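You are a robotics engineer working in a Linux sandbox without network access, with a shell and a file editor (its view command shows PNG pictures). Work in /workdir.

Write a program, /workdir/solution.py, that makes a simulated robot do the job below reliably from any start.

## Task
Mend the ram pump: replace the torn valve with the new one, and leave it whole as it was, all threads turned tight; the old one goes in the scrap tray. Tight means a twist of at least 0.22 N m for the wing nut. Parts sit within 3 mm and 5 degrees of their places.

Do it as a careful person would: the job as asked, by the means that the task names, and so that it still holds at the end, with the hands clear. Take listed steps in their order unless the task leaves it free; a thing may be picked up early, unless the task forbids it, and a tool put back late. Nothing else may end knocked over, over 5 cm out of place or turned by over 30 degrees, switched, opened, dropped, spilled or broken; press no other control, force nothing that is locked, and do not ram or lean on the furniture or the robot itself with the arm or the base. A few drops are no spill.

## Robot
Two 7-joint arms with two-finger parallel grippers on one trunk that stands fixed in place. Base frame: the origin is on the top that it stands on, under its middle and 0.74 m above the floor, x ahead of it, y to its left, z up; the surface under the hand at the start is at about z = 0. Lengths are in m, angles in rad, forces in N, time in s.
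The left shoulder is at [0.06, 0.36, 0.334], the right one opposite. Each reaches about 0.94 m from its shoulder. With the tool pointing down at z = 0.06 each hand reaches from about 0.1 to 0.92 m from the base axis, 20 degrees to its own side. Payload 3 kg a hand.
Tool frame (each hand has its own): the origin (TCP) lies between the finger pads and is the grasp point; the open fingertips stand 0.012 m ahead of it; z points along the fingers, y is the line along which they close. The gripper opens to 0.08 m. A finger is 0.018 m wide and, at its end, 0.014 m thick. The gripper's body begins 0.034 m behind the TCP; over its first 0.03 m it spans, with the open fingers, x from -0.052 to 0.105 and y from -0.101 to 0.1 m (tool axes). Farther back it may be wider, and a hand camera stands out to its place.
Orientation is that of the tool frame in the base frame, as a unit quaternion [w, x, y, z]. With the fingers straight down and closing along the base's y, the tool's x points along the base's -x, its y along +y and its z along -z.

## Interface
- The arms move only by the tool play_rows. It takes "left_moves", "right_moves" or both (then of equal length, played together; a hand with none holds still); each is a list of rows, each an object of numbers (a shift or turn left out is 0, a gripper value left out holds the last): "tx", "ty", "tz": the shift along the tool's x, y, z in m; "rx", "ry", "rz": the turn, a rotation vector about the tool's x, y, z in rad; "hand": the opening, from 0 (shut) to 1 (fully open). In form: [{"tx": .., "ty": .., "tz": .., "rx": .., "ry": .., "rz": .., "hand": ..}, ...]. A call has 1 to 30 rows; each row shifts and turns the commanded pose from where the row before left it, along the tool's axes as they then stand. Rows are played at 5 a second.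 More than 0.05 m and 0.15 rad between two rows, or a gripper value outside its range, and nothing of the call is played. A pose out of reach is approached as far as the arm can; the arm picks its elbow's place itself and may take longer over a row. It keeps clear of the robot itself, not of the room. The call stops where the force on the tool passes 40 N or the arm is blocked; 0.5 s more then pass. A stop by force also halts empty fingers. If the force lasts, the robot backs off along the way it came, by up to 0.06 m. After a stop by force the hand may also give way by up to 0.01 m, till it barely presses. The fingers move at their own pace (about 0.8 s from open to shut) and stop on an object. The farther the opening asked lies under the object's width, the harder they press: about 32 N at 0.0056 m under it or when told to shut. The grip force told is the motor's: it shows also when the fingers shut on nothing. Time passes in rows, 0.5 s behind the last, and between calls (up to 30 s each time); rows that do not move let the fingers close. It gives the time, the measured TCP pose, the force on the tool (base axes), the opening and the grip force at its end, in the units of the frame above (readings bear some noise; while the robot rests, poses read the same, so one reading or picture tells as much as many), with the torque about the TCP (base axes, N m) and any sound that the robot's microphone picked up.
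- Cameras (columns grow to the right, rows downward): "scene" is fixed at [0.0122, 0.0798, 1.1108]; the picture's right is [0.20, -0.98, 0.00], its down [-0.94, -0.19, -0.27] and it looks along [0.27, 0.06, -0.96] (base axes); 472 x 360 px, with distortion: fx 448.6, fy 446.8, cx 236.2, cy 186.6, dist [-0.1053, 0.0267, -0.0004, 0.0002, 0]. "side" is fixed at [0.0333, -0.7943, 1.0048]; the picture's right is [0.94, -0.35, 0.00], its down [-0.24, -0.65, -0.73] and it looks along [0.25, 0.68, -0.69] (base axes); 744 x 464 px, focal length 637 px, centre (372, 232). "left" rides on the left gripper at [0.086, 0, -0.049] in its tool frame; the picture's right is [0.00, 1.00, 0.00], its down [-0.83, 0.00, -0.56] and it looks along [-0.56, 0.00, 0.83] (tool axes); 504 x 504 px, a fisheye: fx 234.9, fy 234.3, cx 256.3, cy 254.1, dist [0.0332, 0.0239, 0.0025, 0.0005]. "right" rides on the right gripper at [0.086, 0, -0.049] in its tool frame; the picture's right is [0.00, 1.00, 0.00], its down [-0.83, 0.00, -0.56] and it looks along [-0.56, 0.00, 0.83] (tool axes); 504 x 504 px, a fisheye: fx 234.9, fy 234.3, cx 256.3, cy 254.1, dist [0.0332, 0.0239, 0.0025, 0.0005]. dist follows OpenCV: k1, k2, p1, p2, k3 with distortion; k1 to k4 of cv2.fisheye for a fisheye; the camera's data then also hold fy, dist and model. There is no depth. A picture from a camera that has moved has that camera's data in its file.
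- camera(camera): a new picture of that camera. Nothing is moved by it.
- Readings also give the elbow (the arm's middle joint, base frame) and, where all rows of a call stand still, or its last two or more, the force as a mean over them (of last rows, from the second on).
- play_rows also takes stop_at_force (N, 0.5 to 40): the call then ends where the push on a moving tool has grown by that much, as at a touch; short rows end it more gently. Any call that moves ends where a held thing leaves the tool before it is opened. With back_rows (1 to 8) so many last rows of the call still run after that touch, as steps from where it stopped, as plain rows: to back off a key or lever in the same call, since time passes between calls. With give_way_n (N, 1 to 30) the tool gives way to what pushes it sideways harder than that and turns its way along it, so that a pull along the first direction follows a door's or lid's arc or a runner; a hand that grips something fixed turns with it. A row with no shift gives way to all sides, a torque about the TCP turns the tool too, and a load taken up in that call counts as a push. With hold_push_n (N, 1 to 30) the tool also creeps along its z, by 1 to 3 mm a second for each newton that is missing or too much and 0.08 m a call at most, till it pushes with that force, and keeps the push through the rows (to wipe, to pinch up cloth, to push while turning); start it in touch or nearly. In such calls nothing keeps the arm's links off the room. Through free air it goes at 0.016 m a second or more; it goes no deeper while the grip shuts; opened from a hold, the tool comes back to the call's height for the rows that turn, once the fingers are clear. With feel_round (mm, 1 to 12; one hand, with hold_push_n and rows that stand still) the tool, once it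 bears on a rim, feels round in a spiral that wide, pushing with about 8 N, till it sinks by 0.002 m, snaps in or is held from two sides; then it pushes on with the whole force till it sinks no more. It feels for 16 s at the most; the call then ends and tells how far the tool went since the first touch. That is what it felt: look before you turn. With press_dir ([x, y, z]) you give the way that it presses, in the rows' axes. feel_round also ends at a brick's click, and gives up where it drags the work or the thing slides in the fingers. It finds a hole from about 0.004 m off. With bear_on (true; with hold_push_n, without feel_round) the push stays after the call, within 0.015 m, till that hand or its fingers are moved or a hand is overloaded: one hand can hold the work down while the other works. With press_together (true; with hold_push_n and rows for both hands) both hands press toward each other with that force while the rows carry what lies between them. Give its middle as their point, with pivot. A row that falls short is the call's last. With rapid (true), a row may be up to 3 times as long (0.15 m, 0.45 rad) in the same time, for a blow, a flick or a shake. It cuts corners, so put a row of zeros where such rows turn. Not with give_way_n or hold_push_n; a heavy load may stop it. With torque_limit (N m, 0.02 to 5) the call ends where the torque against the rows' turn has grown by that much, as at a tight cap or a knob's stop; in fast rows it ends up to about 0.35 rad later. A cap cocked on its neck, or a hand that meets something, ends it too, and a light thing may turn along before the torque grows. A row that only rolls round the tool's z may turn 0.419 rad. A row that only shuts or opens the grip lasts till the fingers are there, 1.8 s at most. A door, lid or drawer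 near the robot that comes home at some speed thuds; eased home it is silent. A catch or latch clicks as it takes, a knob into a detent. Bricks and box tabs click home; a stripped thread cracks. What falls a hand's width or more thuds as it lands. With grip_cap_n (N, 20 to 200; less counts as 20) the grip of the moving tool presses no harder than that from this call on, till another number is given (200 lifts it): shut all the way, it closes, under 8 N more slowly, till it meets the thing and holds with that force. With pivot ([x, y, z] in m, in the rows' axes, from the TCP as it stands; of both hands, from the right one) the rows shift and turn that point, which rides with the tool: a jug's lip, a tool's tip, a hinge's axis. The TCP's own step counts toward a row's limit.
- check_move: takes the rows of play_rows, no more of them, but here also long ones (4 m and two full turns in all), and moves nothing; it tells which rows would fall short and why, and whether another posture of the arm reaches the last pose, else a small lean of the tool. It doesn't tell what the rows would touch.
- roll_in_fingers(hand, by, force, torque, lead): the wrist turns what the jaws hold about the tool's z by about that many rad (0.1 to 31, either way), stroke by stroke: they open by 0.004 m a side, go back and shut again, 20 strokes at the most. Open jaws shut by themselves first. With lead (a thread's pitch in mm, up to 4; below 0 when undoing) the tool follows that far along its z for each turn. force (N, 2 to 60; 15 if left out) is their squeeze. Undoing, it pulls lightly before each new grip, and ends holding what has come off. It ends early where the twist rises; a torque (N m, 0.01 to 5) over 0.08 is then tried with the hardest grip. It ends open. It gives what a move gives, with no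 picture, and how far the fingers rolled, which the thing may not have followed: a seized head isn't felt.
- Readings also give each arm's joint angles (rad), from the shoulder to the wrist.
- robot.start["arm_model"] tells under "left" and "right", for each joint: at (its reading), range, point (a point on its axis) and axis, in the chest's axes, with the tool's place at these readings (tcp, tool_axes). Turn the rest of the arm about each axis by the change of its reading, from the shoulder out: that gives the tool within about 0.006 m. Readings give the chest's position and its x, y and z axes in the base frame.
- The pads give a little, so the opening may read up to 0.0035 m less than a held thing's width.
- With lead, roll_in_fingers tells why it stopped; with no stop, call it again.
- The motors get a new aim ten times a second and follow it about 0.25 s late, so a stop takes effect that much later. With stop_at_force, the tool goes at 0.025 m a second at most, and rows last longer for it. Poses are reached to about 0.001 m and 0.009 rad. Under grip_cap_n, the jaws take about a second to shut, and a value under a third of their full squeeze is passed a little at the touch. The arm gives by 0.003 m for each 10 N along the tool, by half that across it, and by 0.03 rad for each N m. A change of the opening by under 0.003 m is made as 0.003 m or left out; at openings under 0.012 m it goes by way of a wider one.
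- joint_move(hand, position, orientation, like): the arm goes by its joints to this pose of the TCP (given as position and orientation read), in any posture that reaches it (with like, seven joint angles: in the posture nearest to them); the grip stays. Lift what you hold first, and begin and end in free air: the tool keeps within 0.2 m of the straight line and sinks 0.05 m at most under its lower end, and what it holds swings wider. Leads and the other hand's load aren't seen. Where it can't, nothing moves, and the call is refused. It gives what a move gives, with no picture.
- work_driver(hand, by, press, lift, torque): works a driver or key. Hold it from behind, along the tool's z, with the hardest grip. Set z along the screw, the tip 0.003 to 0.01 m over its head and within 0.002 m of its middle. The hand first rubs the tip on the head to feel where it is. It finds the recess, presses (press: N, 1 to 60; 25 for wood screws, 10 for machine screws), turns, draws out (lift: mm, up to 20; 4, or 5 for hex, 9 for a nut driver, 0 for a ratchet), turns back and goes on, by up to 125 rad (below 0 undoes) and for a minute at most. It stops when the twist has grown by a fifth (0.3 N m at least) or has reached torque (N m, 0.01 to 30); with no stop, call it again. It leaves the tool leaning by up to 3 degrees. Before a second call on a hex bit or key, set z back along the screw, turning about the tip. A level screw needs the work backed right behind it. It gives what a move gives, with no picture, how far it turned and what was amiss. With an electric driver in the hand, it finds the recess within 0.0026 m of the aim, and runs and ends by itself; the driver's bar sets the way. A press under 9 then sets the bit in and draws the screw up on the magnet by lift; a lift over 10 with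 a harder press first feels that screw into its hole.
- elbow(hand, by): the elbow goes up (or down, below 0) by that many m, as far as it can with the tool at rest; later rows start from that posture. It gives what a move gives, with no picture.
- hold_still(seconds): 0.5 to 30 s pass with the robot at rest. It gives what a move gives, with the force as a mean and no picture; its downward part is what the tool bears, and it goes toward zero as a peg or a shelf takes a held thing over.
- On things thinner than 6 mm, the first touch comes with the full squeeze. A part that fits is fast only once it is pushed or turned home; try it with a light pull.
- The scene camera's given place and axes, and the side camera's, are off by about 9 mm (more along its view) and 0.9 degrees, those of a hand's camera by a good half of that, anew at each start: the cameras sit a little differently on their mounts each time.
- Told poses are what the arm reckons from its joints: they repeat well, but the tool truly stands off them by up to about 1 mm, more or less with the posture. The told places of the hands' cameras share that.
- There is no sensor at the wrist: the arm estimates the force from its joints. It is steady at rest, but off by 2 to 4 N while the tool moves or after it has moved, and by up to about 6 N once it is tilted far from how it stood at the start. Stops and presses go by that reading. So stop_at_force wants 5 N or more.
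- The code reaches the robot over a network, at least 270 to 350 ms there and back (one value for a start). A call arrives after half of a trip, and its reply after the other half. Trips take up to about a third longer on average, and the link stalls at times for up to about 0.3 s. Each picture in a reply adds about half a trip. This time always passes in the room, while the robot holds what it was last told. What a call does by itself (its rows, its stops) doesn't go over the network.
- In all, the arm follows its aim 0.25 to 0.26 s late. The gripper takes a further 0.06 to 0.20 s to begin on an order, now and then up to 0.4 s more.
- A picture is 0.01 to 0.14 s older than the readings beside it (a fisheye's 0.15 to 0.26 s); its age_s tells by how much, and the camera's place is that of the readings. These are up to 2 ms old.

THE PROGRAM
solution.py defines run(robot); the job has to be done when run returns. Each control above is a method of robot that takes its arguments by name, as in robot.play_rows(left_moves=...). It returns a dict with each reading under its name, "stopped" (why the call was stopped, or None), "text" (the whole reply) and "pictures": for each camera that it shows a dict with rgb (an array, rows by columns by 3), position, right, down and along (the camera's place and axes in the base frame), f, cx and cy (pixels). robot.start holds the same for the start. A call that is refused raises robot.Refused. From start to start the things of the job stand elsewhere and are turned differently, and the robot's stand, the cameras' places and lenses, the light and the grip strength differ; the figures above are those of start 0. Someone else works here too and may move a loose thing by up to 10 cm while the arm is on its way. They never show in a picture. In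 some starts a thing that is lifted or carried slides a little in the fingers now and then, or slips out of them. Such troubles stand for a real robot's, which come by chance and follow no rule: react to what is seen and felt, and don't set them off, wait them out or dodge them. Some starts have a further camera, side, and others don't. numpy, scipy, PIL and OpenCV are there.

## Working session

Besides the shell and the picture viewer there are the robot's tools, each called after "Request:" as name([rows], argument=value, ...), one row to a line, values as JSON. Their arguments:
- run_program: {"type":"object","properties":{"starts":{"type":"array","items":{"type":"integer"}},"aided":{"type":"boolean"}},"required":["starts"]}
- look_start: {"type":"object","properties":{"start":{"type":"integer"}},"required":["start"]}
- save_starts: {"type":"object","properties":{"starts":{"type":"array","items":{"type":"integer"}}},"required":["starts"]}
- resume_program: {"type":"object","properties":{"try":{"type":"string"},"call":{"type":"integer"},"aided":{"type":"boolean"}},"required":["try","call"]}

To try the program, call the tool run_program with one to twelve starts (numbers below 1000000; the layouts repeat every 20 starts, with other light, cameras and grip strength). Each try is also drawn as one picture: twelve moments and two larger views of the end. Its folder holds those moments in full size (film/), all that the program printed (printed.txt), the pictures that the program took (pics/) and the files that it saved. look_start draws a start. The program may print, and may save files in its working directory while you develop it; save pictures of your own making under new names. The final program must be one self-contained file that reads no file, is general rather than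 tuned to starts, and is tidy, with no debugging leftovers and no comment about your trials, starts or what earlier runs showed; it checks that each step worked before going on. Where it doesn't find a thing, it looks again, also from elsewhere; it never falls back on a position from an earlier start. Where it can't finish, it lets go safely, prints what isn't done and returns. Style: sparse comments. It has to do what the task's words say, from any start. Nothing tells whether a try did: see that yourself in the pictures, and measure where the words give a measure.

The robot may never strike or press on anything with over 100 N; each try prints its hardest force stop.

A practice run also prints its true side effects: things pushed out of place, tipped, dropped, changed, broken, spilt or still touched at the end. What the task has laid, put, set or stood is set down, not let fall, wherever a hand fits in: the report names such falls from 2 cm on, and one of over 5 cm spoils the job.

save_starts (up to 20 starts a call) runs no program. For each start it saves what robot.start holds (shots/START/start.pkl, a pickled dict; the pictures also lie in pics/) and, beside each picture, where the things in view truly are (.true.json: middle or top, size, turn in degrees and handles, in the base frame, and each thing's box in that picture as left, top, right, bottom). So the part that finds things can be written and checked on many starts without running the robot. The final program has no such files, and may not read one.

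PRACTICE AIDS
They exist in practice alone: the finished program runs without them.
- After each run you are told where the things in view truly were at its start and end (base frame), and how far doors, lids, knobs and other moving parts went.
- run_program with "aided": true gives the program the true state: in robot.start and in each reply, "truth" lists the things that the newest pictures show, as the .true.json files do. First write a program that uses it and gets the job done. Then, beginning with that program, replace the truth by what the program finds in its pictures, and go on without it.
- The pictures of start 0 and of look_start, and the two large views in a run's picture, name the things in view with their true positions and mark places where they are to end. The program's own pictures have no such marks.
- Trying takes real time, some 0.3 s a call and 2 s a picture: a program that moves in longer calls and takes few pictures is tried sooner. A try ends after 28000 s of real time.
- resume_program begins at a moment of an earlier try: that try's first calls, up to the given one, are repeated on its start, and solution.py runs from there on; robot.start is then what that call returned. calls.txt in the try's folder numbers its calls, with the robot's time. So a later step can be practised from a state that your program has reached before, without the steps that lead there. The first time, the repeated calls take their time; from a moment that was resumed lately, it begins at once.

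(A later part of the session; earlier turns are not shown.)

```bash
cd /workdir && sed -n 620,1130p solution.py
```

```text
def patches(votes, radius):
    """The middles of the patches of about this radius, the clearest first."""
    near, far = (ndimage.gaussian_filter(votes ** 2, k * radius / CELL) for k in (0.55, 1.3))
    score = near - far
    peaks = (score == ndimage.maximum_filter(score, int(2 * radius / CELL))) & (score > 0.02)
    return CELLS[peaks][np.argsort(-score[peaks])]


class Room:
    """The free space over a map of heights, for an arm with this shoulder."""

    def __init__(self, heights, shoulder):
        self.heights, self.tops = heights.astype(np.float32), {}
        self.wrists = NODES + (shoulder - NODES) * 0.088 / (apart(NODES, shoulder)[:, None] + MM)

    def lack(self, P, margin):
        """How far the points must rise to be above everything within this margin of them."""
        n = 2 * round(margin / CELL) + 1
        if n not in self.tops:
            self.tops[n] = cv2.dilate(self.heights, cv2.getStructuringElement(cv2.MORPH_ELLIPSE, (n, n)))
        return (self.tops[n][cell(P)] - P[..., 2]).max()

    def hand_lack(self, outline, margin):
        fingers, palm, wrist = outline
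        return max(self.lack(fingers, margin / 2), self.lack(palm, margin) + margin / 2,
                   *(self.lack(wrist, radius * (WRIST + margin)) + depth * (WRIST + margin) for radius, depth in BALL))

    def ways(self, start, avoid):
        """For each node the cost of a way to it over places that the hand can get at, and the node before it."""
        low, middling, tall = (self.heights > height for height in (0.006, 0.05, 0.14))
        toll = 1 + 200 * (1 - distance(tall)[cell(NODES)] / 0.075).clip(0) ** 2
        for weight, mask, reach, P in ((15, low, 0.03, NODES), (20, middling, 0.05, NODES), (80, tall, 0.08, NODES),
                                       (100, tall, 0.06, self.wrists), (100, avoid, 0.01, NODES)):
            toll += weight * ndimage.gaussian_filter(1.0 * mask, reach / CELL)[cell(P)]
        a, b = LINKS
        graph = csr_matrix((apart(NODES[a], NODES[b]) * (toll[a] + toll[b]) / 2, (a, b)), (len(NODES),) * 2)
        return dijkstra(graph, False, apart(NODES, start).argmin(), True)

    def way(self, start, goal, avoid):
        before, nodes = self.ways(goal, avoid)[1], [apart(NODES, start).argmin()]
        while before[nodes[-1]] >= 0:
            nodes.append(before[nodes[-1]])
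        spots = NODES[nodes]
        return spots + np.linspace(start - spots[0], goal - spots[-1], len(spots))


# ---------------------------------------------------------------- the loose things

Grip = namedtuple('Grip', 'height span opening')
Option = namedtuple('Option', 'pose grip drawback stroke', defaults=[None])
SURE = 0.42
LOST, HELD, ASTRAY, PARKED, PERCHED, SEATED = 'lost', 'held', 'astray', 'parked', 'perched', 'seated'


def stroke(option):
    """The hand's further way from an option's pose: straight back, unless the option has its own."""
    return -0.1 * option.pose[:3, 2] if option.stroke is None else option.stroke


class Part:
    """In mm: patch, the height and radius of its tint; grips, standing and lying; slides, other places for the fingers;
    lead, how far it slides onto its place. In degrees: rests, the pitch and roll at which it may lie; topple, the tilt
    from which it still falls on its foot; across, the hand's yaw to it, None if it is round."""

    def __init__(self, name, shape, tint, patch, grips=(), slides=(), lead=0, rests=(), topple=180,
                 across=None, soft=False):
        self.name, self.shape, self.tint, self.across, self.soft = name, shape, tint, across, soft
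        self.patch, self.lead, self.slides = np.array(patch) * MM, lead * MM, np.array([(0, 0, 0), *slides]) * MM
        self.rests, self.topple = np.array(rests) * DEG, topple * DEG
        self.grips = [Grip(*np.array(grip) * MM) for grip in grips[:1] + grips[-1:]]
        self.radius = norm(shape.points[:, :2], axis=1).max()
        self.small = self.radius < 0.03
        self.sure = 0.5 if across == 0 else SURE  # straight edges match by chance more readily
        self.pose = self.home = self.grip = self.held = self.last_hold = self.last_place = None
        self.state, self.straight, self.tried = LOST, False, []
        self.mishaps = self.misses = self.fittings = self.tries = 0

    @property
    def on_pump(self):
        return self.state in (PERCHED, SEATED)

    def points(self, T=None):
        return apply(self.pose if T is None else T, self.shape.points)

    def resting(self, p):
        """Every way in which it may stand or lie on the place p."""
        poses = []
        for pitch, roll in [(0, 0), *self.rests]:
            T = frame(turn=(0, pitch, 0)) @ spin(roll)
            T = shifted(T, -foot(self.points(T))) if pitch else T
            period = 360 if abs(np.sin(pitch)) > 0.01 else 1 if self.across is None else 180
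            poses += [frame(p, yaw * DEG * UP) @ T for yaw in range(0, period, 15 if self.small else 6)]
        return poses

    def lose(self, place=None):
        self.state, self.pose, self.held, self.last_place = LOST, None, None, place


def wing_nut():
    return Part('wing nut', NUT, 'brass', (10, 18), [(15, 39.4, 56)], lead=3, topple=35, across=90,
                rests=[(91, 90), (91, 72), (91, 108), (124, 90), (52, 37), (52, 143), (180, 0)])


def valve(name, tint, soft):
    return Part(name, VALVE, tint, (6, 24), [(19.5, 15.2, 36), (2, 36, 54)], lead=25, topple=55,
                rests=[(120, 0), (180, 0)], soft=soft)


# ---------------------------------------------------------------- finding things and getting about

SURVEY = (((0.32, -0.22, 0.42), 0), ((0.28, 0.08, 0.42), 0), ((0.40, 0.12, 0.42), 170), ((0.42, -0.20, 0.42), 170))
SURVEY_SHIFTS = ((0, 0, 0), (0.08, 0.05, 0.02), (0.03, -0.08, -0.03))
PUMP_VIEWS = ((0.38, 75, 0.08), (0.27, 75, 0.04), (0.27, -15, 0.02), (0.27, -105, 0.06), (0.38, -105, 0.08))
REST, MIDDLE = (0.36, 0.60, 0.50), (0.26, -0.04)
BENCH_BEHIND_PUMP, TALL = 0.43, 0.285
TRUNK = 0.14  # higher up, the arm itself keeps clear of the trunk
MARGINS = np.array([24, 18, 12, 6, 3]) * MM


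class Bench:
    def __init__(self, robot):
        self.arm, self.idle = Arm(robot, 'right'), Arm(robot, 'left')
        self.nuts = [wing_nut(), wing_nut()]
        self.yoke = Part('yoke', YOKE, 'grey', (8, 40), [(13.5, 30, 50)], [(x, 0, 0) for x in (-56, -30, 30, 56)],
                         lead=21, across=0)
        self.dome = Part('air dome', DOME, 'red', (30, 50), [(92.5, 57.6, 80), (89, 57.6, 80)],
                         [(0, 0, -25), (0, 0, -55)], lead=6, rests=[(94, 0)], topple=20)
        self.torn, self.fresh = valve('torn valve', 'grey', False), valve('new valve', 'red', True)
        self.tray = Part('scrap tray', TRAY, 'grey', (20, 60), across=0)
        self.parts = [self.torn, self.fresh, self.dome, self.yoke, *self.nuts]
        self.pump = self.fixed = self.first_views = None
        self.table, self.stocked = 0.0, False
        self.too_near = (apart(CELLS, self.arm.shoulder) < 0.3) | (apart(CELLS, self.idle.shoulder) < 0.25)
        self.chance = np.random.default_rng(0)

    @property
    def load(self):
        return next((part for part in self.parts if part.state == HELD), None)

    @property
    def back(self):
        return self.pump[0, 3] + BENCH_BEHIND_PUMP

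    def known(self, but=None):
        return [part for part in self.parts if part is not but and part.state not in (LOST, HELD)]

    def screens(self, but=None):
        return [(CASTING, self.pump)] + [(part.shape, part.pose) for part in self.known(but)]

    def off_pump(self, P):
        """The distance from the pump's base plate."""
        return norm(np.maximum(abs(apply(inv(self.pump), P)[..., :2]) - PLATE.max(0)[:2] * MM, 0), axis=-1)

    def climb(self, height):
        """Takes the hand up to this height: on the spot if it can, else over the middle of the bench."""
        arm = self.arm
        above = shifted(arm.pose, max(height - arm.pose[2, 3], 0) * UP)
        if arm.reaches(above) or self.fixed is None:
            arm.move(above)
        else:
            self.travel(frame((*MIDDLE, height), above[:3, :3]))

    def unwind(self):
        if self.arm.wound_up:
            with contextlib.suppress(Trouble):
                self.climb(NEUTRAL['position'][2])
            if self.arm.pose[2, 3] > 0.4:
                self.arm.go_neutral()

    def survey(self, shift):
        self.unwind()
        self.climb(0.36)
        views = []
        for p, yaw in SURVEY:
            self.arm.move(tool_at(np.add(p, shift), yaw * DEG))
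            views.append(self.arm.look())
        return views

    def circle(self, p, height):
        """Views of a place from four sides, from this height or as near as there is room."""
        arm, room, views = self.arm, self.room(), []
        self.unwind()
        p = p + (p - arm.shoulder) * max(0.31 / apart(p, arm.shoulder) - 1, 0)
        p[0] = np.clip(p[0], 0.18, self.back - 0.14)
        side = 1 if arm.split(arm.pose)[6] > arm.easy_yaw(arm.pose[:3, 3]) else -1
        for turn in (120, 40, -40, -120):
            T = tool_at((*p[:2], height), arm.easy_yaw(p) + side * turn * DEG)
            T[2, 3] = max(height, self.headroom(T, room))
            poses = self.route(T, room)
            if poses:
                self.follow(poses)
                views.append(arm.look())
        return views

    def find_pump(self):
        arm = self.arm
        self.idle.move(tool_at(self.idle.pose[:3, 3] + 0.03 * UP, 0), tool_at(REST, 0))
        for shift in SURVEY_SHIFTS:
            views = self.survey(shift)
            self.first_views = self.first_views or views[:]
            find_fingers(views)
            calibrate(views)
            red = share(views, 'red', CELLS[:, :, None] + np.arange(0.09, 0.175, 0.02)[:, None] * UP).mean(2)
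            red = ndimage.gaussian_filter(red, 4)
            if red.max() < 0.3:
                continue
            spot = CELLS[np.unravel_index(red.argmax(), red.shape)]
            for z, yaw, opening in PUMP_VIEWS:
                arm.move(tool_at(spot + z * UP, arm.easy_yaw(spot) + yaw * DEG))
                arm.grip(opening)
                views.append(arm.look())
            close = views[-4:-1]
            pump, _ = search(close, PUMP, [frame(spot, a * UP) for a in np.arange(0, 180, 4) * DEG], grid(2, 16, 16, 0),
                             lambda T: refine(close, PUMP, T, (4, 4, 3, 0, 0, 3)), blur=3, tries=2)
            pump = calibrate(views, calibrate(views, pump))
            if match(close, PUMP, pump)[0] > SURE:
                self.pump = max((pump, pump @ spin(np.pi)),
                                key=lambda T: match(views, CASTING, T, [(PUMP, T)], blur=1)[0])
                self.table = pump[2, 3]
                return views
        raise Stuck('the pump was not found')

    def take_stock(self):
        views = self.find_pump()
        places = [(0, SEAT_Z), (0, SEAT_Z), (0, SEAT_Z), (0, YOKE_Z), (STUD_X, NUT_Z), (-STUD_X, NUT_Z)]
        for part, (x, z) in zip(self.parts, places):
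            part.home = self.pump @ frame((x * MM, 0, z * MM))
            if part is not self.fresh:
                part.pose, part.state = part.home, SEATED
        self.chart(views)
        for part in (self.fresh, self.tray):
            views = views + self.hunt(part, views)
        self.chart(views)
        self.stocked = True

    def locate(self, part, views, p):
        """Searches round p for the part in any attitude."""
        screens = self.screens(part)
        shifts = grid(2, 18, 18, 0) if part.small else grid(3, 33, 33, 0)
        if self.off_pump(p) < part.radius:
            shifts = np.vstack([shifts, shifts + PLATE[:, 2].max() * MM * UP])

        def best(poses, shifts):
            return search(views, part.shape, poses, shifts,
                          lambda T: refine(views, part.shape, T, (3, 3, 3, 4, 4, 4), screens),
                          screens, blur=1.5 if part.small else 3, tries=6)
        T, support = best(part.resting(p), shifts)
        if part is self.yoke:
            # Its long sides match nearly as well when it lies farther along them, or propped on something.
            propped = [T @ frame(turn=(0, a * DEG, 0)) for a in range(-24, 25, 8)]
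            along = (grid(2, 60, 0, 0) @ T[:3, :3].T)[:, None] + grid(4, 0, 0, 12) + 0.012 * UP
            T, support = max((T, support), best(propped, along.reshape(-1, 3)), key=lambda pair: pair[1])
        if support < part.sure:
            return None
        if tilt(T) < 6 * DEG and T[2, 3] < self.table + 2.5 * MM:
            T = refine(views, part.shape, frame((*T[:2, 3], self.table), heading(T) * UP), (2, 2, 0, 0, 0, 2), screens)
        taken = any(other.shape is part.shape and norm((other.pose - T)[:3, 3]) < 0.012 for other in self.known(part))
        sunk = BODY.contains(part.points(inv(self.pump) @ T)).mean() > 0.08
        return None if taken or sunk else T

    def seen_on_pump(self, part):
        """Looks whether the part is on its pin, ring or studs, home or not."""
        views, screens = self.circle(part.home[:3, 3], 0.25), self.screens(part)
        poses = [part.home @ spin(a * DEG) for a in (range(0, 180, 10) if part in self.nuts else [0])]
        T, support = search(views, part.shape, poses, grid(1, 3, 3, 16) + 0.015 * UP,
                            lambda T: refine(views, part.shape, T, (1, 1, 2, 2, 2, 3), screens), screens, blur=1)
        if support > SURE:
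            home = norm((T - part.home)[:3, 3]) < 1.5 * MM and tilt(T) < 3 * DEG
            part.pose, part.state = T, SEATED if home else PERCHED
        return support > SURE

    def leads(self, part, views):
        """Places where a thing may be: near where it was, where the bench has changed, where its colour shows."""
        height, radius = part.patch
        P, screens = CELLS + height * UP, self.screens(part) + [(PUMP, self.pump)]
        within = (CELLS[..., 0] < self.back) & (CELLS[..., 1] > -0.52) & (apart(CELLS, self.arm.shoulder) < 0.88)
        within &= (self.off_pump(CELLS) > 0.02) | (part is not self.tray)
        for base in (self.arm.shoulder, self.idle.shoulder):
            within &= apart(CELLS, base - [0.06, 0, 0]) > 0.15

        def best(votes, n):
            return [p + self.table * UP for p in patches(votes * within, radius)[:n]]
        if views is None:
            place, part.last_place = part.last_place, None
            if place is not None:
                yield place
                nearby = self.circle(place, 0.18)
                yield from best(share(nearby, part.tint, P, screens) * (apart(CELLS, place) < 0.15), 2)
            views = self.survey(SURVEY_SHIFTS[0])
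            self.rechart(views)
            near = np.exp(-(apart(CELLS, self.pump[:3, 3] if place is None else place) / 0.25) ** 2)
            yield from best(change(views, self.first_views, P, screens) * (self.fixed < TALL) * (1 + near) / 2, 5)
            if part.home is not None:
                yield part.home[:3, 3]
        yield from best(share(views, part.tint, P, screens), 4)
        for shift in SURVEY_SHIFTS[1:]:
            yield from best(share(self.survey(shift), part.tint, P, screens), 4)

    def hunt(self, part, views=None):
        """Finds a thing, beginning with the given views. Returns close views of it."""
        over_pump = self.off_pump(self.arm.pose[:3, 3]) < 0.03
        if views is None and part.home is not None and over_pump and self.seen_on_pump(part):
            return []
        for p in self.leads(part, views):
            close = self.circle(p, p[2] + 0.14)
            part.pose = self.locate(part, close, p)
            if part.pose is not None:
                part.state = ASTRAY
                return close
        raise Stuck(f'the {part.name} was not found')

    def confirm(self, part, views):
        """Checks that a thing lies about where it should, and corrects its place."""
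        screens = self.screens(part) + ([(self.load.shape, self.arm.pose @ self.load.held)] if self.load else [])
        T, support = search(views, part.shape, [part.pose], grid(1, 6, 6, 0),
                            lambda T: refine(views, part.shape, T, (2, 2, 0, 0, 0, 3), screens),
                            screens, blur=1, tries=2)
        if support < part.sure:
            part.lose(foot(part.points()))
            raise Trouble(f'the {part.name} is not where it should be')
        part.pose = T

    def standing(self, views):
        """The cells and the height of each thing that stands about besides those of the job."""
        heights = carve(views, self.screens())
        heights[(self.off_pump(CELLS) < 0.05) | (CELLS[..., 0] > self.back - 0.08) | (CELLS[..., 1] < -0.5)] = 0
        for part in (*self.known(), self.tray):
            if part.pose is not None:
                heights[distance(footprint(part.points())) < 0.018] = 0
        for base in (self.arm.shoulder, self.idle.shoulder):
            heights[apart(CELLS, base) < 0.15] = 0
        labels, count = ndimage.label(heights > 0.04)
        return [(labels == k + 1, heights[labels == k + 1].max()) for k in range(count)]

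    def chart(self, views):
        """Maps what stays put. Thin or pale tops do not show, so things count as tall, wide ones as taller still."""
        layers = [(CELLS[..., 0] > self.back) * 1.0, relief(BODY.solids, self.pump)]
        grey = share(views, 'grey', CELLS + 0.02 * UP)
        for blob, height in self.standing(views):
            (x, y), radius = cv2.minEnclosingCircle(CELLS[blob][:, :2].astype(np.float32))
            shadow = x < self.pump[0, 3] and height < 0.14 and grey[blob].mean() > 0.5
            if x < 0.08:
                layers.append(TRUNK * footprint(CELLS[blob]))
            elif not shadow:
                disc = apart(CELLS, (x, y, 0)) < radius
                layers.append(TALL * footprint(CELLS[blob]) if radius > 0.06 else 0.19 * disc)
        self.fixed = np.max(layers, axis=0)

    def rechart(self, views):
        """A falling part may have pushed a tall thing aside."""
        for blob, _ in self.standing(views):
            if self.fixed[blob].max() == TALL:
                self.fixed[footprint(CELLS[blob])] = TALL

    def room(self, but=None):
        layers = [self.fixed] + [relief(part.shape.solids, part.pose) for part in self.known(but)]
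        if self.tray.pose is not None:
            rim = footprint(self.tray.points())
            layers.append((rim ^ ndimage.binary_erosion(rim, iterations=3)) * self.tray.points()[:, 2].max())
        heights = np.max(layers, axis=0)
        return Room(np.where(heights > 0, heights, self.table), self.arm.shoulder)

    def headroom(self, T, room):
        """The height from which on the hand, turned as in T, passes freely with its load."""
        outline = self.arm.outline(T, self.arm.width)
        lowest = self.load.points(T @ self.load.held) if self.load else outline[0]
        return T[2, 3] + max(room.hand_lack(outline, 0.018) + 0.01, room.lack(lowest, 0.009) + 0.012,
                             self.table + 0.035 - lowest[:, 2].min())

    def open_way(self, goal, room):
        """A way over open bench; the hand does not turn over the pump or near a shoulder."""
        arm, here = self.arm, self.arm.pose
        spots = np.vstack([room.way(here[:3, 3], goal[:3, 3], self.too_near)[1:-1], goal[:3, 3]])
        a, b = arm.split(here), arm.split(goal)
        gone = np.cumsum(0.01 + (self.off_pump(spots) > 0.04) * ~self.too_near[cell(spots)])
        return [arm.join(np.r_[spot, (a + t * (b - a))[3:]]) for spot, t in zip(spots, gone / gone[-1])]

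    def route(self, goal, room, *then):
        """A low way to the goal that the arm can follow, or None. A load rather takes the open way."""
        here, ways = self.arm.pose, [[goal]]
        cramped = self.too_near[cell(np.linspace(here[:3, 3], goal[:3, 3], 20))].any()
        if apart(here[:3, 3], goal[:3, 3]) > 0.08:
            ways.insert(0 if self.load or cramped else 1, self.open_way(goal, room))
        if cramped:
            ways.append([frame((*MIDDLE, 0), T[:3, :3]) for T in (here, goal)] + [goal])
        for way in ways:
            poses = self.arm.path(here, way, 0.04)
            need = ndimage.maximum_filter1d([self.headroom(T, room) for T in poses], 3)
            need[[0, -1]] = np.maximum(need[[0, -1]], [here[2, 3], goal[2, 3]])
            z = np.minimum(np.maximum.accumulate(need), np.maximum.accumulate(need[::-1])[::-1])
            poses = [shifted(T, (h - T[2, 3]) * UP) for T, h in zip(poses, z)] + [goal]
            if self.arm.reaches(*poses, *then):
                return poses
        return None

    def follow(self, poses, within=2 * MM):
        if poses is None:
            raise Trouble('the arm finds no way')
        first, *across, last = poses
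        if self.arm.miss(first) > 2 * MM:
            self.arm.move(first)
        self.arm.move(*across)
        if self.arm.miss(last) > within:
            self.arm.move(last, step=0.025, within=within)

    def travel(self, goal, within=2 * MM):
        self.follow(self.route(goal, self.room()), within)

    def strain(self, option, room, slack):
        """How tight and awkward the option is for the arm all along its stroke; None if there is no room."""
        arm, x = self.arm, self.arm.split(option.pose)
        twist = abs(x[6] - arm.easy_yaw(x[:3]))
        steps = np.array([0, 0.15, 0.4, 0.7, 1])[:, None, None] * stroke(option)
        fingers, palm, wrist = outline = [P + steps for P in arm.outline(option.pose, option.grip.opening)]
        if twist > 150 * DEG or room.hand_lack((fingers + slack * UP, palm + slack * UP, wrist), MARGINS[-1]) > MM / 2:
            return None
        margin = next((m for m in MARGINS if room.hand_lack(outline, m) < MM / 2), None)
        margin = margin or -2 * room.hand_lack(outline, MARGINS[-1])
        spare = (norm(wrist.mean(1) - arm.shoulder, axis=1).min() - 0.24, wrist[..., 2].min() - 0.12,
                 apart(wrist, self.idle.shoulder).min() - 0.24, apart(palm, self.idle.shoulder).min() - 0.11)
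        return 60 * (MARGINS[0] - margin) - 40 * np.minimum(spare, 0).sum() + norm(x[3:6]) + 0.05 * twist ** 2

    def choose(self, options, part, tries=120, accept=lambda option: True, slack=0.0):
        """The best option for which there is room and which the arm reaches, or None. Mishaps shuffle the order."""
        room, rated = self.room(part), []
        for option in options:
            cost = self.strain(option, room, slack)
            if cost is not None:
                cost += option.drawback + sum(gap(option.pose, tried) < 0.015 for tried in part.tried)
                rated.append((cost + self.chance.uniform(0, 0.4 * part.mishaps), option))
        for _, option in sorted(rated, key=lambda entry: entry[0])[:tries]:
            if accept(option) and self.route(option.pose, room, shifted(option.pose, stroke(option))):
                return option
        return None


# ---------------------------------------------------------------- the job

LEAD = 1.25 * MM / (2 * np.pi)
TIGHT = 0.6
GOOD = 2
YAWS = np.arange(0, 360, 15) * DEG
AIMS = np.array([(0, 0, 0), (-1.5, 0, 0), (1.5, 0, 0), (-3, 0, 0), (0, 1.5, 0), (0, -1.5, 0)]) * MM
LEANS = np.array([0, 15, -15, 30, -24, 42, 52]) * DEG
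STEEP = np.array([-40, 66]) * DEG  # for a tall part, which keeps the hand off the bench


def tips_at(p, yaw, lean):
    """The tool pose whose fingertips reach down to p."""
    return tool_at(p + (12 * np.cos(lean) + 9 * abs(np.sin(lean))) * MM * UP, yaw, lean)


class Job(Bench):
    scrapped = tight = False

    # ---- taking things

    def holding(self, part):
        return self.arm.width > 0.4 * part.grip.span and self.arm.read('grip_force') > 2

    def check_hold(self, part):
        """Measures how the part lies in the fingers, and whether that is straight enough to fit it."""
        view = self.arm.look()
        if not self.holding(part):
            raise Trouble(f'the {part.name} is not in the hand')
        shape, tool = part.shape, view.tool
        if part.soft:
            squash = inv(part.held[:3, :3]) @ np.diag([1, min(1, view.width / part.grip.span), 1]) @ part.held[:3, :3]
            shape = Shape([c @ squash for c in shape.solids], [(c @ squash, n) for c, n in shape.lines])
        T = refine([view], shape, tool @ part.held, (0.2, 0.5, 0.3, 0.1, 0.3, 0.1), about=tool)
        support = match([view], shape, T)[0]
        pitched = [tool @ frame(turn=(0, a * DEG, 0)) @ part.held for a in range(-48, 49, 8)]
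        # In one picture a slide along the fingers looks much like a shift across them, and is far likelier.
        for across, gain in ((0, 0.03), (9, 0.1)):
            spread = (0.2 + across / 7, 0.3, 1.5, 0.3, 3, 1)
            slid, better = search([view], shape, pitched, (grid(1.5, across, 0, 12) + 0.006 * UP) @ tool[:3, :3].T,
                                  lambda T: refine([view], shape, T, spread, about=tool))
            alike = norm((slid - T)[:3, 3]) < 1.8 * MM and tilt(inv(T) @ slid) < 4 * DEG
            if better > max(support + gain + 0.05 * alike, SURE):
                T, support = slid, better
        if support > SURE:
            part.held = inv(tool) @ T
        off = apply(part.held, part.grips[0].height * UP)
        part.straight = (support > SURE and part.grip is part.grips[0] and tilt(DOWN @ part.held) < 3 * DEG
                         and abs(off[0]) < 3 * MM and abs(off[2]) < 5 * MM)

    def close_on(self, part):
        """Shuts the fingers. Only the part's own standing grip has a sure width."""
        arm, span = self.arm, part.grip.span
        proper = part.grip is part.grips[0]
        arm.grip(0)
        if not (0.55 * span if proper else 4 * MM) < arm.width < span + 4 * MM:
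            raise Trouble(f'the fingers missed the {part.name}')
        if not proper:
            part.grip = part.grip._replace(span=arm.width)

    def take(self, part):
        part.held, part.state, part.fittings = inv(self.arm.pose) @ part.pose, HELD, 0
        part.held[1, 3] = -part.grip.height * part.held[1, 2]

    def grasp(self, part, T):
        if self.arm.touch(T, 8, 3 * MM) and self.arm.miss(T) > 2 * MM:
            raise Trouble(f'the fingers met something at the {part.name}')
        self.arm.move(T, within=0.4 * MM)
        self.close_on(part)

    def pump_yaw(self, part):
        """The hand's yaw for this part: clear of the studs, and easy on the wrist."""
        if part in self.nuts:
```

```bash
cd /workdir && sed -n 1130,1640p solution.py
```

```text
        if part in self.nuts:
            return self.arm.easy_yaw(part.home[:3, 3]) + 90 * DEG
        yaw = heading(self.pump) - (0 if part is self.yoke else 35 * DEG)
        easy = self.arm.easy_yaw(self.pump[:3, 3])
        return easy + wrap(yaw - easy, np.pi)

    def take_off(self, part):
        arm, part.grip = self.arm, part.grips[0]
        if part in self.nuts:
            self.unscrew(part)
        else:
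            T = tool_at(apply(part.pose, part.grip.height * UP), self.pump_yaw(part))
            arm.grip(part.grip.opening)
            self.travel(shifted(T, 0.035 * UP), within=0.5 * MM)
            self.grasp(part, T)
        self.take(part)
        arm.rise(part.lead + 0.012, step=0.005)
        self.check_hold(part)

    def holds(self, part, pose):
        """Ways to grip the part squarely, as it stands or lies. A drawback under GOOD gets the job on."""
        axis, lying = pose[:3, 2], tilt(pose) > 35 * DEG
        grip, points = part.grips[1 if lying else 0], part.points(pose)
        ground = max(points[:, 2].min(), self.table) + 1.3 * MM
        if abs(axis[2]) < np.cos(35 * DEG):
            yaws = np.arctan2(axis[1], axis[0]) + np.array([0, np.pi])
        else:
            yaws = YAWS if part.across is None else heading(pose) + part.across * DEG + np.array([0, np.pi])
        for yaw, lean, slide in itertools.product(yaws, LEANS, part.slides):
            contact = apply(pose, grip.height * UP + slide)
            T = tips_at(np.r_[contact[:2], max(contact[2] - 0.012, ground)], yaw, lean)
            held, inside = inv(T) @ pose, apply(inv(T), points)
            if inside[abs(inside[:, 0] - 0.03) < 0.08, 2].min() < -0.0325:
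                continue
            if lying:
                # The hand can lean farther with its camera up than down to stand the part up.
                most = (np.sign(held[0, 2]) * (LEANS if part.small else STEEP)).max()
                left = max(tilt(DOWN @ held) - most, 0)
                drawback = 2 * left if left < part.topple else GOOD + 2 * max(left - part.rests[0, 0] + 15 * DEG, 0)
            else:
                drawback = 0 if part.last_hold is None else 0.4 * min(norm(rotvec(inv(held) @ part.last_hold)), 1)
                drawback += GOOD * (lean != 0)
            yield Option(T, grip, drawback + GOOD * slide.any())

    def good_hold(self, part, pose, tries):
        return self.choose([option for option in self.holds(part, pose) if option.drawback < GOOD], part, tries)

    def pinches(self, part):
        """Ways to get a small part between the fingers anyhow."""
        points, height = part.points(), 7 * MM
        for yaw, lean, lift in itertools.product(YAWS, LEANS, (1.3 * MM, 6 * MM)):
            across, middle = np.array([-np.sin(yaw), np.cos(yaw), 0]), apply(part.pose, height * UP)
            reach = (points - middle) @ across
            middle += across * (reach.max() + reach.min()) / 2
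            T = tips_at(np.r_[middle[:2], max(points[:, 2].min(), self.table) + lift], yaw, lean)
            yield Option(T, Grip(height, np.ptp(reach), np.ptp(reach) + 0.01), GOOD + 1 + 150 * lift)

    def in_the_way(self, part):
        """A loose part that stands close beside this one and can be taken away, or None."""
        for other in self.known(part):
            points = other.points()
            close = apart(points, foot(part.points())).min() < 0.03 + 0.6 * points[:, 2].max()
            if close and not other.on_pump and other is not self.torn and self.good_hold(other, other.pose, 10):
                return other
        return None

    def pick_up(self, part):
        arm, views = self.arm, []
        part.misses += 1
        option = self.good_hold(part, part.pose, 20)
        other = self.in_the_way(part) if option is None and part.misses < 4 else None
        if other:
            return self.pick_up(other)
        if option is None:
            option = self.choose([*self.holds(part, part.pose), *(self.pinches(part) if part.small else ())], part)
        if option is None or part.misses % 4 == 0:
            return self.drag(part)
        hold, part.grip = inv(part.pose) @ option.pose, option.grip
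        part.tried.append(option.pose)
        arm.grip(part.grip.opening)
        self.travel(option.pose @ frame((0, 0, -0.1)))
        for back in (0.1, 0.045):
            arm.move(part.pose @ hold @ frame((0, 0, -back)))
            views.append(arm.look())
            self.confirm(part, views)
        self.grasp(part, part.pose @ hold)
        self.take(part)
        arm.rise(0.025, step=0.005)
        self.check_hold(part)
        part.misses, part.tried = 0, []

    def drags(self, part, out):
        """Ways to set the shut fingers on the part and draw it in this direction."""
        points = part.points()
        middle = foot(points)
        if part is self.dome:
            spots = middle + np.outer((0.6, 0.3, 0), out) * min(((points - middle) @ out).min(), 0)
        else:
            spots = middle + part.slides @ part.pose[:3, :3].T
        for spot in spots:
            spot[2] = points[apart(points, spot) < apart(points, spot).min() + 0.008, 2].max()
            ahead = (spot - middle) @ out
            drawback = 15 * ahead if part is self.dome else 5 * abs(ahead - 0.02)
            for yaw, lean, roll in itertools.product(YAWS, LEANS, (0, -20 * DEG, 20 * DEG)):
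                T = tool_at(spot, yaw, lean) @ frame(turn=(roll, 0, 0))
                tips = apply(T, finger_points(0))
                T = shifted(T, spot - foot(tips[tips[:, 2] < tips[:, 2].min() + 0.1 * MM]))
                for length in (0.07, 0.03):
                    yield Option(T, Grip(0, 0, 0), drawback + abs(roll) - 30 * length, length * out)

    def drag(self, part):
        """Draws a part toward the open with the fingertips."""
        arm, room, points = self.arm, self.room(part), part.points()
        part.mishaps += 1
        middle = foot(points)
        costs = room.ways(next(self.parking(part, middle))[0], self.too_near)[0]
        outs = sorted((spin(yaw)[:3, 0] for yaw in YAWS[::2]),
                      key=lambda out: costs[apart(NODES, middle + 0.07 * out).argmin()])
        ground = room.heights[cell(points)].mean()
        outs = [out for out in outs if room.heights[cell(points + 0.03 * out)].mean() < ground + MM][:5] or outs[:1]
        # The map errs on the safe side, so in a tight corner the hand may feel its way a little past it.
        options = (self.choose(self.drags(part, out), part, 30, slack=slack) for slack in (0, 0.025) for out in outs)
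        option = next(filter(None, options), None)
        if option is None or part.misses > 12:
            raise Stuck(f'the hand cannot get at the {part.name}')
        part.tried.append(option.pose)
        arm.grip(0)
        self.travel(shifted(option.pose, 0.035 * UP))
        part.lose(np.r_[(middle + option.stroke)[:2], self.table])
        arm.touch(shifted(option.pose, -0.012 * UP), 6, 1.5 * MM)
        rows = arm.rows(arm.path(arm.pose, [shifted(arm.pose, option.stroke)], 3 * MM))
        arm.play(rows, hold_push_n=7, press_dir=list(-arm.pose[2, :3]))
        arm.rise(0.04)
        arm.grip(FULL_OPENING)

    # ---- putting things down

    def upright(self, part, place, yaw):
        """The tool pose that stands the held part at this place with the hand at this yaw."""
        T = tool_at((0, 0, 0), yaw)
        T = frame(turn=swing((T @ part.held)[:3, 2], UP)) @ T
        return shifted(T, place - (T @ part.held)[:3, 3])

    def underside(self, part, T):
        low = foot(part.points(T @ part.held))
        low[2] = min(low[2], apply(T, finger_points(self.arm.width))[:, 2].min())
        return low

    def stances(self, part, place):
        """Tool poses that bring the held part down on this place."""
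        for yaw in YAWS:
            for T in [self.upright(part, place, yaw)] + [tool_at(place, yaw, lean) for lean in (*LEANS, *STEEP)]:
                yield shifted(T, place - self.underside(part, T))

    def parking(self, part, start):
        """Free places with room for the hand and an open way to them, each with its cost."""
        room = self.room(part)
        others = [other for other in (*self.known(part), self.tray) if other.pose is not None and not other.on_pump]
        heights = room.heights.copy()
        if self.tray in others:
            heights[footprint(self.tray.points())] = 0.028
        for larger, height in ((self.dome, 0.124), (self.yoke, 0.01)):
            if larger is part:
                break
            if larger.on_pump:
                kept, _ = next(self.parking(larger, self.pump[:3, 3]))
                heights[apart(CELLS, kept) < min(larger.radius, 0.05)] = height
        reach, (x, y, _) = apart(NODES, self.arm.shoulder), NODES.T
        lacks = [want - distance(heights > height)[cell(P)] for want, height, P in
                 ((min(part.radius + 0.035, 0.09), 0.006, NODES), (0.09, 0.04, NODES), (0.135, 0.14, room.wrists))]
        lack = np.max(lacks + [0.13 - apart(NODES, other.pose[:3, 3]) for other in others if part is self.dome], axis=0)
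        cost = 80 * lack.clip(0) + 6 * (lack + 0.04).clip(0)
        cost += 0.25 * room.ways(start, self.too_near)[0] + self.off_pump(NODES)
        cost[(reach < 0.33) | (reach > 0.78) | (x < 0.17) | (y < -0.42) | self.too_near[cell(NODES)]] = np.inf
        for _ in range(4):
            place = NODES[cost.argmin()]
            yield place + self.table * UP, cost.min()
            cost[apart(NODES, place) < 0.1] = np.inf

    def let_go(self, part, state):
        part.pose, part.last_hold, part.held, part.state = self.arm.pose @ part.held, part.held, None, state
        self.arm.grip(part.grip.opening)

    def set_down(self, part, goal):
        arm, ground = self.arm, self.underside(part, goal)[2]
        self.check_hold(part)
        goal = shifted(goal, (ground - self.underside(part, goal)[2]) * UP)
        arm.touch(shifted(goal, 4 * MM * UP), 6, 3 * MM)
        for _ in range(2):
            arm.touch(shifted(goal, -0.008 * UP), 6, MM)
            if self.underside(part, arm.pose)[2] < ground + 3 * MM:
                break
        self.let_go(part, ASTRAY)
        arm.back_off(0.05)
        part.pose = frame((*part.pose[:2, 3], ground), heading(part.pose) * UP)

    def park(self, part):
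        """Sets the part down where it can be gripped well; what cannot be brought upright is laid on its side."""
        def stands(T):
            return tilt(T @ part.held) < part.topple

        def drawback(T):
            angle = tilt(T @ part.held)
            return 6 * angle if stands(T) else 8 + 6 * abs(angle - part.rests[0, 0])

        def sound(option):
            pose = option.pose @ part.held
            if stands(option.pose):
                pose = frame((*pose[:2, 3], self.table), heading(pose) * UP)
            return part.straight and tilt(option.pose @ DOWN) < 3 * DEG or self.good_hold(part, pose, 3)
        options = [Option(T, part.grip, drawback(T) + cost) for place, cost in self.parking(part, self.arm.pose[:3, 3])
                   for T in self.stances(part, place)]
        option = self.choose(options, part, accept=sound) or self.choose(options, part)
        if option is None:
            raise Trouble(f'there is no place for the {part.name}')
        upright, place = stands(option.pose), self.underside(part, option.pose)
        self.travel(shifted(option.pose, 0.03 * UP))
        self.set_down(part, option.pose)
        if upright:
            self.confirm(part, [self.arm.look()])
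            part.state, part.mishaps = PARKED, 0
        else:
            part.lose(place)

    def discard(self, part):
        tray = self.tray
        if tray.state == LOST:
            self.hunt(tray)
        option = self.choose([Option(T, part.grip, 4 * abs(x)) for x in (0, -0.025, 0.025)
                              for T in self.stances(part, apply(tray.pose, (x, 0, 0.004)))], part)
        if option is None:
            raise Trouble('there is no room for the hand at the scrap tray')
        hold = inv(tray.pose) @ option.pose
        for height in (0.07, 0.04):
            self.travel(shifted(tray.pose @ hold, height * UP))
            self.confirm(tray, [self.arm.look()])
        self.set_down(part, tray.pose @ hold)
        place = part.pose[:3, 3]
        part.pose = self.locate(part, [self.arm.look(), *self.circle(place, 0.12)], place)
        if part.pose is None or (abs(apply(inv(tray.pose), foot(part.points()))) > [0.055, 0.04, 0.01]).any():
            part.lose(place)
            raise Trouble(f'the {part.name} is not in the tray')
        self.scrapped = True

    def lower_home(self, part):
        """Slides the held part down onto its pin, ring or studs. Each try aims a little differently."""
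        arm, aim = self.arm, frame(AIMS[part.tries % len(AIMS)])
        place = part.home[:3, 3] + (7.5 * MM * UP if part in self.nuts else 0)

        def goal(height):
            return self.upright(part, place + height * UP, self.pump_yaw(part)) @ aim

        def short():
            return arm.pose[2, 3] - goal(0)[2, 3]
        self.travel(goal(part.lead + 0.012), within=0.5 * MM)
        self.check_hold(part)
        if not part.straight:
            raise Trouble(f'the {part.name} has slid in the fingers')
        part.tries += 1
        arm.move(goal(part.lead + 0.003), within=0.25 * MM)
        touched = arm.touch(goal(-0.006), 7, 1.5 * MM)
        if short() > 1.5 * MM:
            arm.play([{}] * 5, hold_push_n=8, feel_round=3)
        self.check_hold(part)
        if not touched or short() > (1.8 if part in self.nuts else 2.5) * MM:
            raise Trouble(f'the {part.name} did not go home')

    def fit(self, part):
        part.fittings += 1
        if not part.straight or part.fittings > 2:
            return self.park(part)
        self.lower_home(part)
        if part in self.nuts:
            return self.screw(part)
        self.let_go(part, PERCHED)
        self.arm.rise(0.04, step=0.02)
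        self.seen_in_place(part, [self.arm.look()])

    def seen_in_place(self, part, views):
        part.pose = part.home
        self.confirm(part, views)
        if apart(part.pose[:3, 3], part.home[:3, 3]) > 2.5 * MM:
            part.lose()
            raise Trouble(f'the {part.name} is off its place')
        part.pose, part.state, part.mishaps = part.home, SEATED, 0

    # ---- the wing nuts

    def see_nut(self, nut, spread=15):
        """Measures the turn of a nut on its stud, and returns its height. Its pose keeps a running mean of that."""
        view = self.arm.look()
        for reach in (spread, 90):
            poses = [nut.pose @ spin(a * DEG) for a in range(-reach, reach + 1, 5)]
            T, support = search([view], NUT, poses, grid(0.5, 0, 0, 2),
                                lambda T: refine([view], NUT, T, (0.1, 0.1, 1, 0, 0, 4)), blur=1, tries=2)
            if support > SURE:
                break
        else:
            nut.lose()
            raise Trouble('a wing nut is not on its stud')
        z = nut.pose[2, 3] + LEAD * wrap(heading(T) - heading(nut.pose), np.pi)
        nut.pose = frame((*nut.home[:2, 3], z + 0.2 * (T[2, 3] - z)), heading(T) * UP)
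        return T[2, 3] - nut.home[2, 3]

    def roll(self, angle, pace=0.4):
        n = int(abs(angle) / pace) + 1
        return [dict(rz=float(-angle / n))] * n

    def face_nut(self, nut, way, across):
        """Turns the open hand to a yaw from which it can turn the nut this way; returns how far it can."""
        arm = self.arm
        easy = arm.easy_yaw(nut.home[:3, 3])
        yaw = easy - way * 65 * DEG + wrap(heading(nut.pose) + across - easy + way * 65 * DEG, np.pi)
        if abs(yaw - arm.split(arm.pose)[6]) > 8 * DEG:
            arm.must(self.roll(yaw - arm.split(arm.pose)[6]))
        arm.move(tool_at(nut.pose[:3, 3] + nut.grip.height * UP, yaw), within=0.8 * MM)
        return easy + way * 90 * DEG - yaw

    def wind(self, nut, way):
        turn = self.face_nut(nut, way, 90 * DEG)
        self.close_on(nut)
        self.turn_held(nut, turn)

    def turn_held(self, nut, turn, press=0.0):
        self.arm.must([dict(tz=float(press - LEAD * turn / 2))] + self.roll(turn))
        nut.pose = shifted(nut.pose @ spin(turn), LEAD * turn * UP)

    def is_free(self):
        z = self.arm.pose[2, 3]
        self.arm.must([dict(tz=-3 * MM)])
        return self.arm.pose[2, 3] - z > 1.6 * MM

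    def wrench(self, nut, turn, torque):
        """Turns the nut by its hub, the wings bearing on the fingers. Tells whether the torque came up."""
        arm, way = self.arm, np.sign(turn)
        room = self.face_nut(nut, way, 0)
        arm.grip(0)
        if abs(arm.width - 0.016) > 3 * MM:
            raise Trouble('the fingers missed a wing nut')
        start = arm.split(arm.pose)[6]
        stopped = arm.play(self.roll(way * min(abs(turn), abs(room)), 0.11), torque_limit=torque)
        turned = arm.split(arm.pose)[6] - start
        nut.pose = shifted(nut.pose @ spin(turned), LEAD * turned * UP)
        arm.grip(nut.grip.opening)
        self.face_nut(nut, way, 90 * DEG)
        return 'torque' in (stopped or '')

    def reach_nut(self, nut):
        arm, nut.grip = self.arm, nut.grips[0]
        arm.grip(nut.grip.opening)
        easy = arm.easy_yaw(nut.home[:3, 3])
        self.travel(tool_at(nut.home[:3, 3] + 0.06 * UP, easy + wrap(heading(nut.pose) + 90 * DEG - easy, np.pi)))
        height = self.see_nut(nut, 90)
        arm.move(tool_at(nut.pose[:3, 3] + nut.grip.height * UP, arm.split(arm.pose)[6]), step=0.015)
        return height

    def unscrew(self, nut):
        nut.state, self.tight = PERCHED, False
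        if self.reach_nut(nut) < 1 * MM:
            self.wrench(nut, 90 * DEG, 2.5 * TIGHT)
            self.see_nut(nut, 45)
        for _ in range(24):
            self.face_nut(nut, 1, 90 * DEG)
            height = self.see_nut(nut)
            self.wind(nut, 1)
            held = inv(self.arm.pose) @ nut.pose
            if height > 4.5 * MM and self.is_free():
                nut.pose = self.arm.pose @ held
                return
            self.arm.grip(nut.grip.opening)
        raise Trouble('a wing nut does not come off')

    def screw(self, nut):
        nut.pose = self.arm.pose @ nut.held
        self.turn_held(nut, -np.pi, 0.5 * MM)
        if self.is_free():
            raise Trouble('a wing nut did not take the thread')
        nut.held, nut.state = None, PERCHED
        for _ in range(24):
            self.arm.grip(nut.grip.opening)
            self.face_nut(nut, -1, 90 * DEG)
            if self.see_nut(nut) < 1 * MM:
                nut.state = SEATED
                return
            self.wind(nut, -1)
        raise Trouble('a wing nut does not run down')

    def tighten(self):
        """Turns the nuts by turns, keeping the yoke level, until each has twice over stood the torque."""
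        pair, tight = sorted(self.nuts, key=lambda nut: -nut.pose[2, 3]), []
        for nut, other in (pair, pair[::-1]) * 10:
            self.unwind()
            self.reach_nut(nut)
            ahead = (nut.pose - other.pose)[2, 3] / LEAD
            tight.append(self.wrench(nut, -max(ahead, 0) - 50 * DEG, TIGHT))
            if self.see_nut(nut, 45) > 2.7 * MM:
                nut.state = PERCHED
                raise Trouble('a wing nut has jammed')
            if tight[-4:] == [True] * 4:
                self.tight = True
                return
        raise Trouble('the wing nuts do not come tight')

    # ---- the whole of it

    def due(self):
        """The part to be dealt with next and what to do with it; whatever belongs above it is parked first."""
        part = next((part for part in self.parts[1:] if part.state != SEATED), None) if self.scrapped else self.torn
        if part is not None and part not in self.nuts:
            for above in self.parts[:max(1, self.parts.index(part)):-1]:
                if above.state != PARKED:
                    return above, self.park
        return part, self.discard if part is self.torn else self.fit

    def retrieve(self, part):
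        """Finds a lost part. One that stands well to hand may stay where it is."""
        self.hunt(part)
        if part is self.yoke and self.dome.on_pump and not part.on_pump and not self.seen_on_pump(self.dome):
            self.dome.lose()
        if part.state == ASTRAY and tilt(part.pose) < 3 * DEG and self.good_hold(part, part.pose, 3):
            part.state = PARKED

    def advance(self):
        """Takes the next step; tells whether the job is done."""
        part, deliver = self.due()
        lost = [other for other in self.parts if other.state == LOST]
        if not self.stocked:
            self.take_stock()
        elif self.load:
            (deliver if self.load is part else self.park)(self.load)
        elif lost:
            self.retrieve(lost[0])
        elif part:
            self.unwind()
            (self.take_off if part.on_pump else self.pick_up)(part)
        elif not self.tight:
            self.tighten()
        else:
            views = self.circle(self.pump[:3, 3], 0.27)
            self.seen_in_place(self.dome, views)
            self.seen_in_place(self.yoke, views)
            self.climb(0.36)
            return True
        return False

    def recover(self):
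        """After a mishap: keeps a part that is still in the hand, else backs away to look at things anew."""
        arm, part = self.arm, self.load or self.due()[0]
        if part is not None:
            part.mishaps += 1
            if part.state == HELD and self.holding(part) and not arm.touch(shifted(arm.pose, 0.03 * UP), 15):
                self.unwind()
                return self.check_hold(part)
            if part.state != LOST:
                place = np.r_[(arm.pose if part.state == HELD else part.pose)[:2, 3], self.table]
                part.lose(place if part.state in (ASTRAY, PARKED) or self.off_pump(place) > 0 else None)
        arm.grip(max(arm.width, part.grip.opening if part and part.grip else 0.056))
        with contextlib.suppress(Trouble):
            arm.back_off(0.04)

    def mend(self):
        step, mishaps = self.advance, 0
        for _ in range(160):
            try:
                if step():
                    return
                step = self.advance
            except Trouble as trouble:
                print('Trying again:', trouble)
                step, mishaps = self.recover, mishaps + 1
                if mishaps > 40:
                    break
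        raise Stuck('too much keeps going wrong')

    def undone(self):
        if not self.stocked:
            return ['the work was not begun']
        return ([f'the {part.name} is not in its place' for part in self.parts[1:] if part.state != SEATED]
                + ['the torn valve is not in the scrap tray'] * (not self.scrapped)
                + ['the wing nuts are not tightened'] * (not self.tight))

    def withdraw(self):
        """Puts down what is in the hand, on the spot if it cannot be parked, and takes the hand clear."""
        arm = self.arm
        for _ in range(3):
            with contextlib.suppress(Trouble):
                self.recover()
                if self.load:
                    self.park(self.load)
            if not self.load:
                break
        with contextlib.suppress(Trouble):
            if self.load:
                arm.touch(shifted(arm.pose, (self.table - arm.pose[2, 3]) * UP))
                self.let_go(self.load, ASTRAY)
                arm.back_off(0.05)
            self.climb(0.36)


def run(robot):
    job = Job(robot)
    try:
        job.mend()
        print('The pump is mended.')
    except Stuck as reason:
        print('Giving up:', reason)
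        for item in job.undone():
            print('Not done:', item)
        job.withdraw()
```

View /workdir/runs/050_start305/film.png

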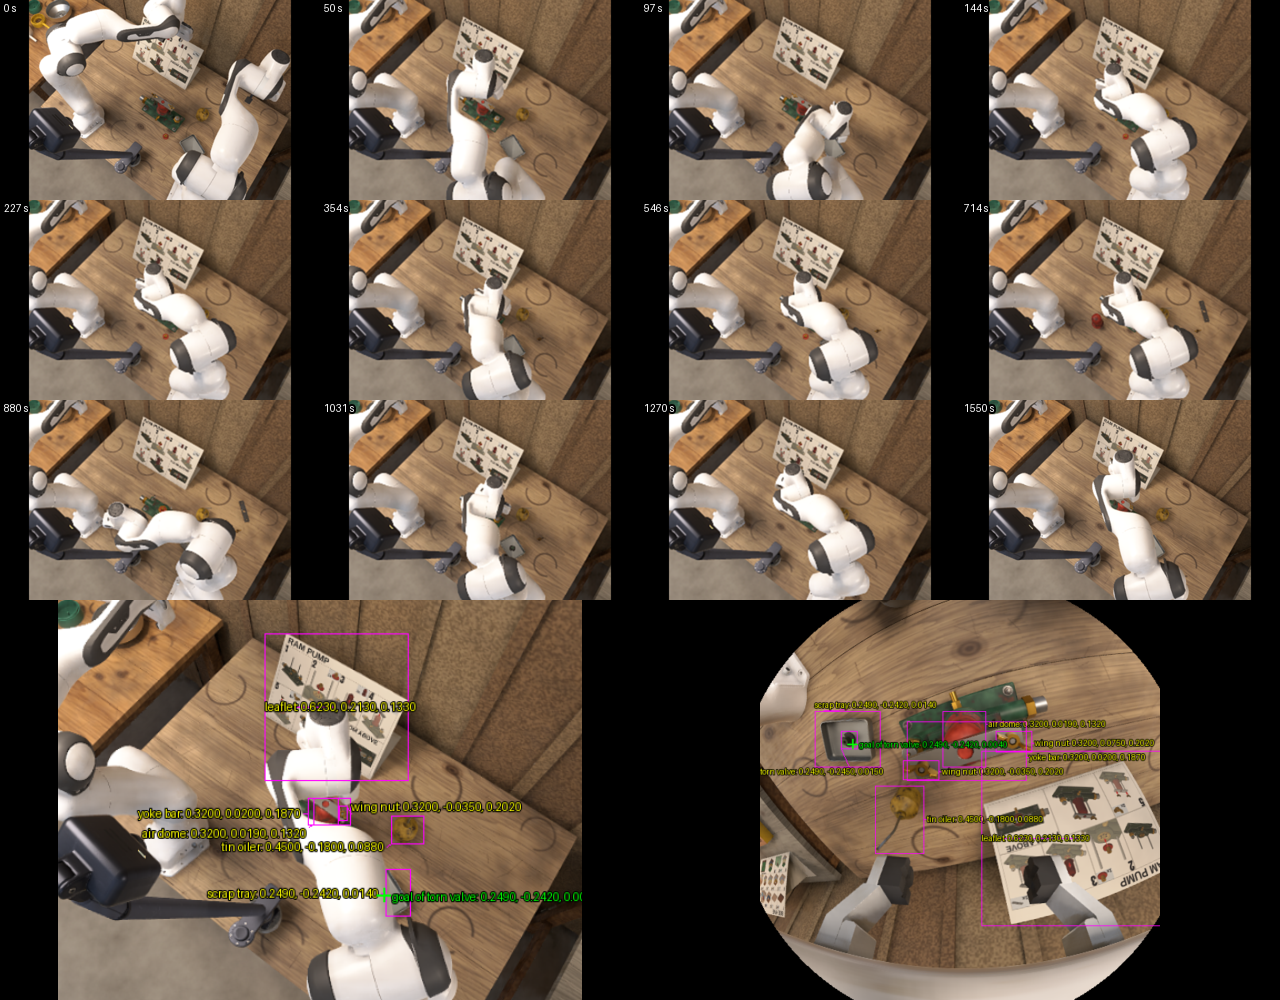

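```bash
cd /workdir && ls runs/050_start305 runs/050_start305/film && for s in 302 305 309 311; do echo == $s; cat runs/050_start$s/printed.txt; grep -n -i "stop\|thud\|crack" runs/050_start$s/calls.txt | grep -v -i "stop_at_force\|torque" | head -8; done; head -c 1500 runs/050_start305/calls.txt
```

```text
runs/050_start305:
calls.txt
film
film.png
pics
printed.txt
solution.py

runs/050_start305/film:
00_0s.png
01_50s.png
02_97s.png
03_144s.png
04_227s.png
05_354s.png
06_546s.png
07_714s.png
08_880s.png
09_1031s.png
10_1270s.png
11_1550s.png
== 302
Trying again: the wing nut is not where it should be
The pump is mended.
== 305
Trying again: the air dome is not where it should be
Trying again: the arm fell short of its way
The pump is mended.
== 309
Trying again: a move was stopped: stopped in row 1 (right hand): the held thing left the tool; the commanded pose is now the measured one
Trying again: the wing nut has slid in the fingers
The pump is mended.
== 311
Trying again: the air dome has slid in the fingers
The pump is mended.
1 3.5 s play_rows
2 3.9 s check_move
3 4.9 s play_rows
4 7.0 s play_rows
5 8.0 s play_rows
6 8.4 s camera
7 11.0 s play_rows
8 12.1 s play_rows
9 12.5 s camera
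10 17.9 s play_rows
11 19.0 s play_rows
12 19.4 s camera
13 22.3 s play_rows
14 23.4 s play_rows
15 23.8 s camera
16 27.3 s play_rows
17 28.4 s play_rows
18 29.4 s play_rows
19 29.8 s camera
20 31.5 s play_rows
21 32.9 s play_rows
22 33.9 s play_rows
23 34.4 s camera
24 37.8 s play_rows
25 39.1 s play_rows
26 40.2 s play_rows
27 40.5 s camera
28 43.9 s play_rows
29 45.4 s play_rows
30 46.5 s play_rows
31 46.8 s camera
32 48.6 s play_rows
33 49.9 s play_rows
34 51.0 s play_rows
35 51.3 s camera
36 54.8 s check_move
37 57.6 s play_rows
38 58.7 s play_rows
39 59.8 s play_rows
40 60.1 s camera
41 60.7 s check_move
42 63.5 s play_rows
43 64.6 s play_rows
44 64.9 s camera
45 65.5 s check_move
46 66.5 s play_rows
47 69.3 s play_rows
48 70.4 s play_rows
49 71.5 s play_rows
50 71.8 s camera
51 72.4 s check_move
52 75.2 s play_rows
53 76.3 s play_rows
54 76.6 s camera
55 78.9 s check_move
56 80.8 s play_rows
57 81.8 s play_rows
58 82.3 s camera
59 82.8 s check_move
60 85.7 s play_rows
61 86.7 s play_rows
62 87.2 s camera
63 87.7 s check_move
64 90.7 s play_rows
65 91.8 s play_rows
66 92.2 s camera
67 92.8 s check_move
68 95.9 s play_rows
69 97.0 s play_rows
70 97.3 s camera
71 101.4 s play_rows
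72 101.9 s check_move
73 108.4 s play_rows
74 109.6 s play_rows
75 110.1 s camera
76 111.8 s play_rows
77 113.4 s play_rows
78 114.5 s p
```

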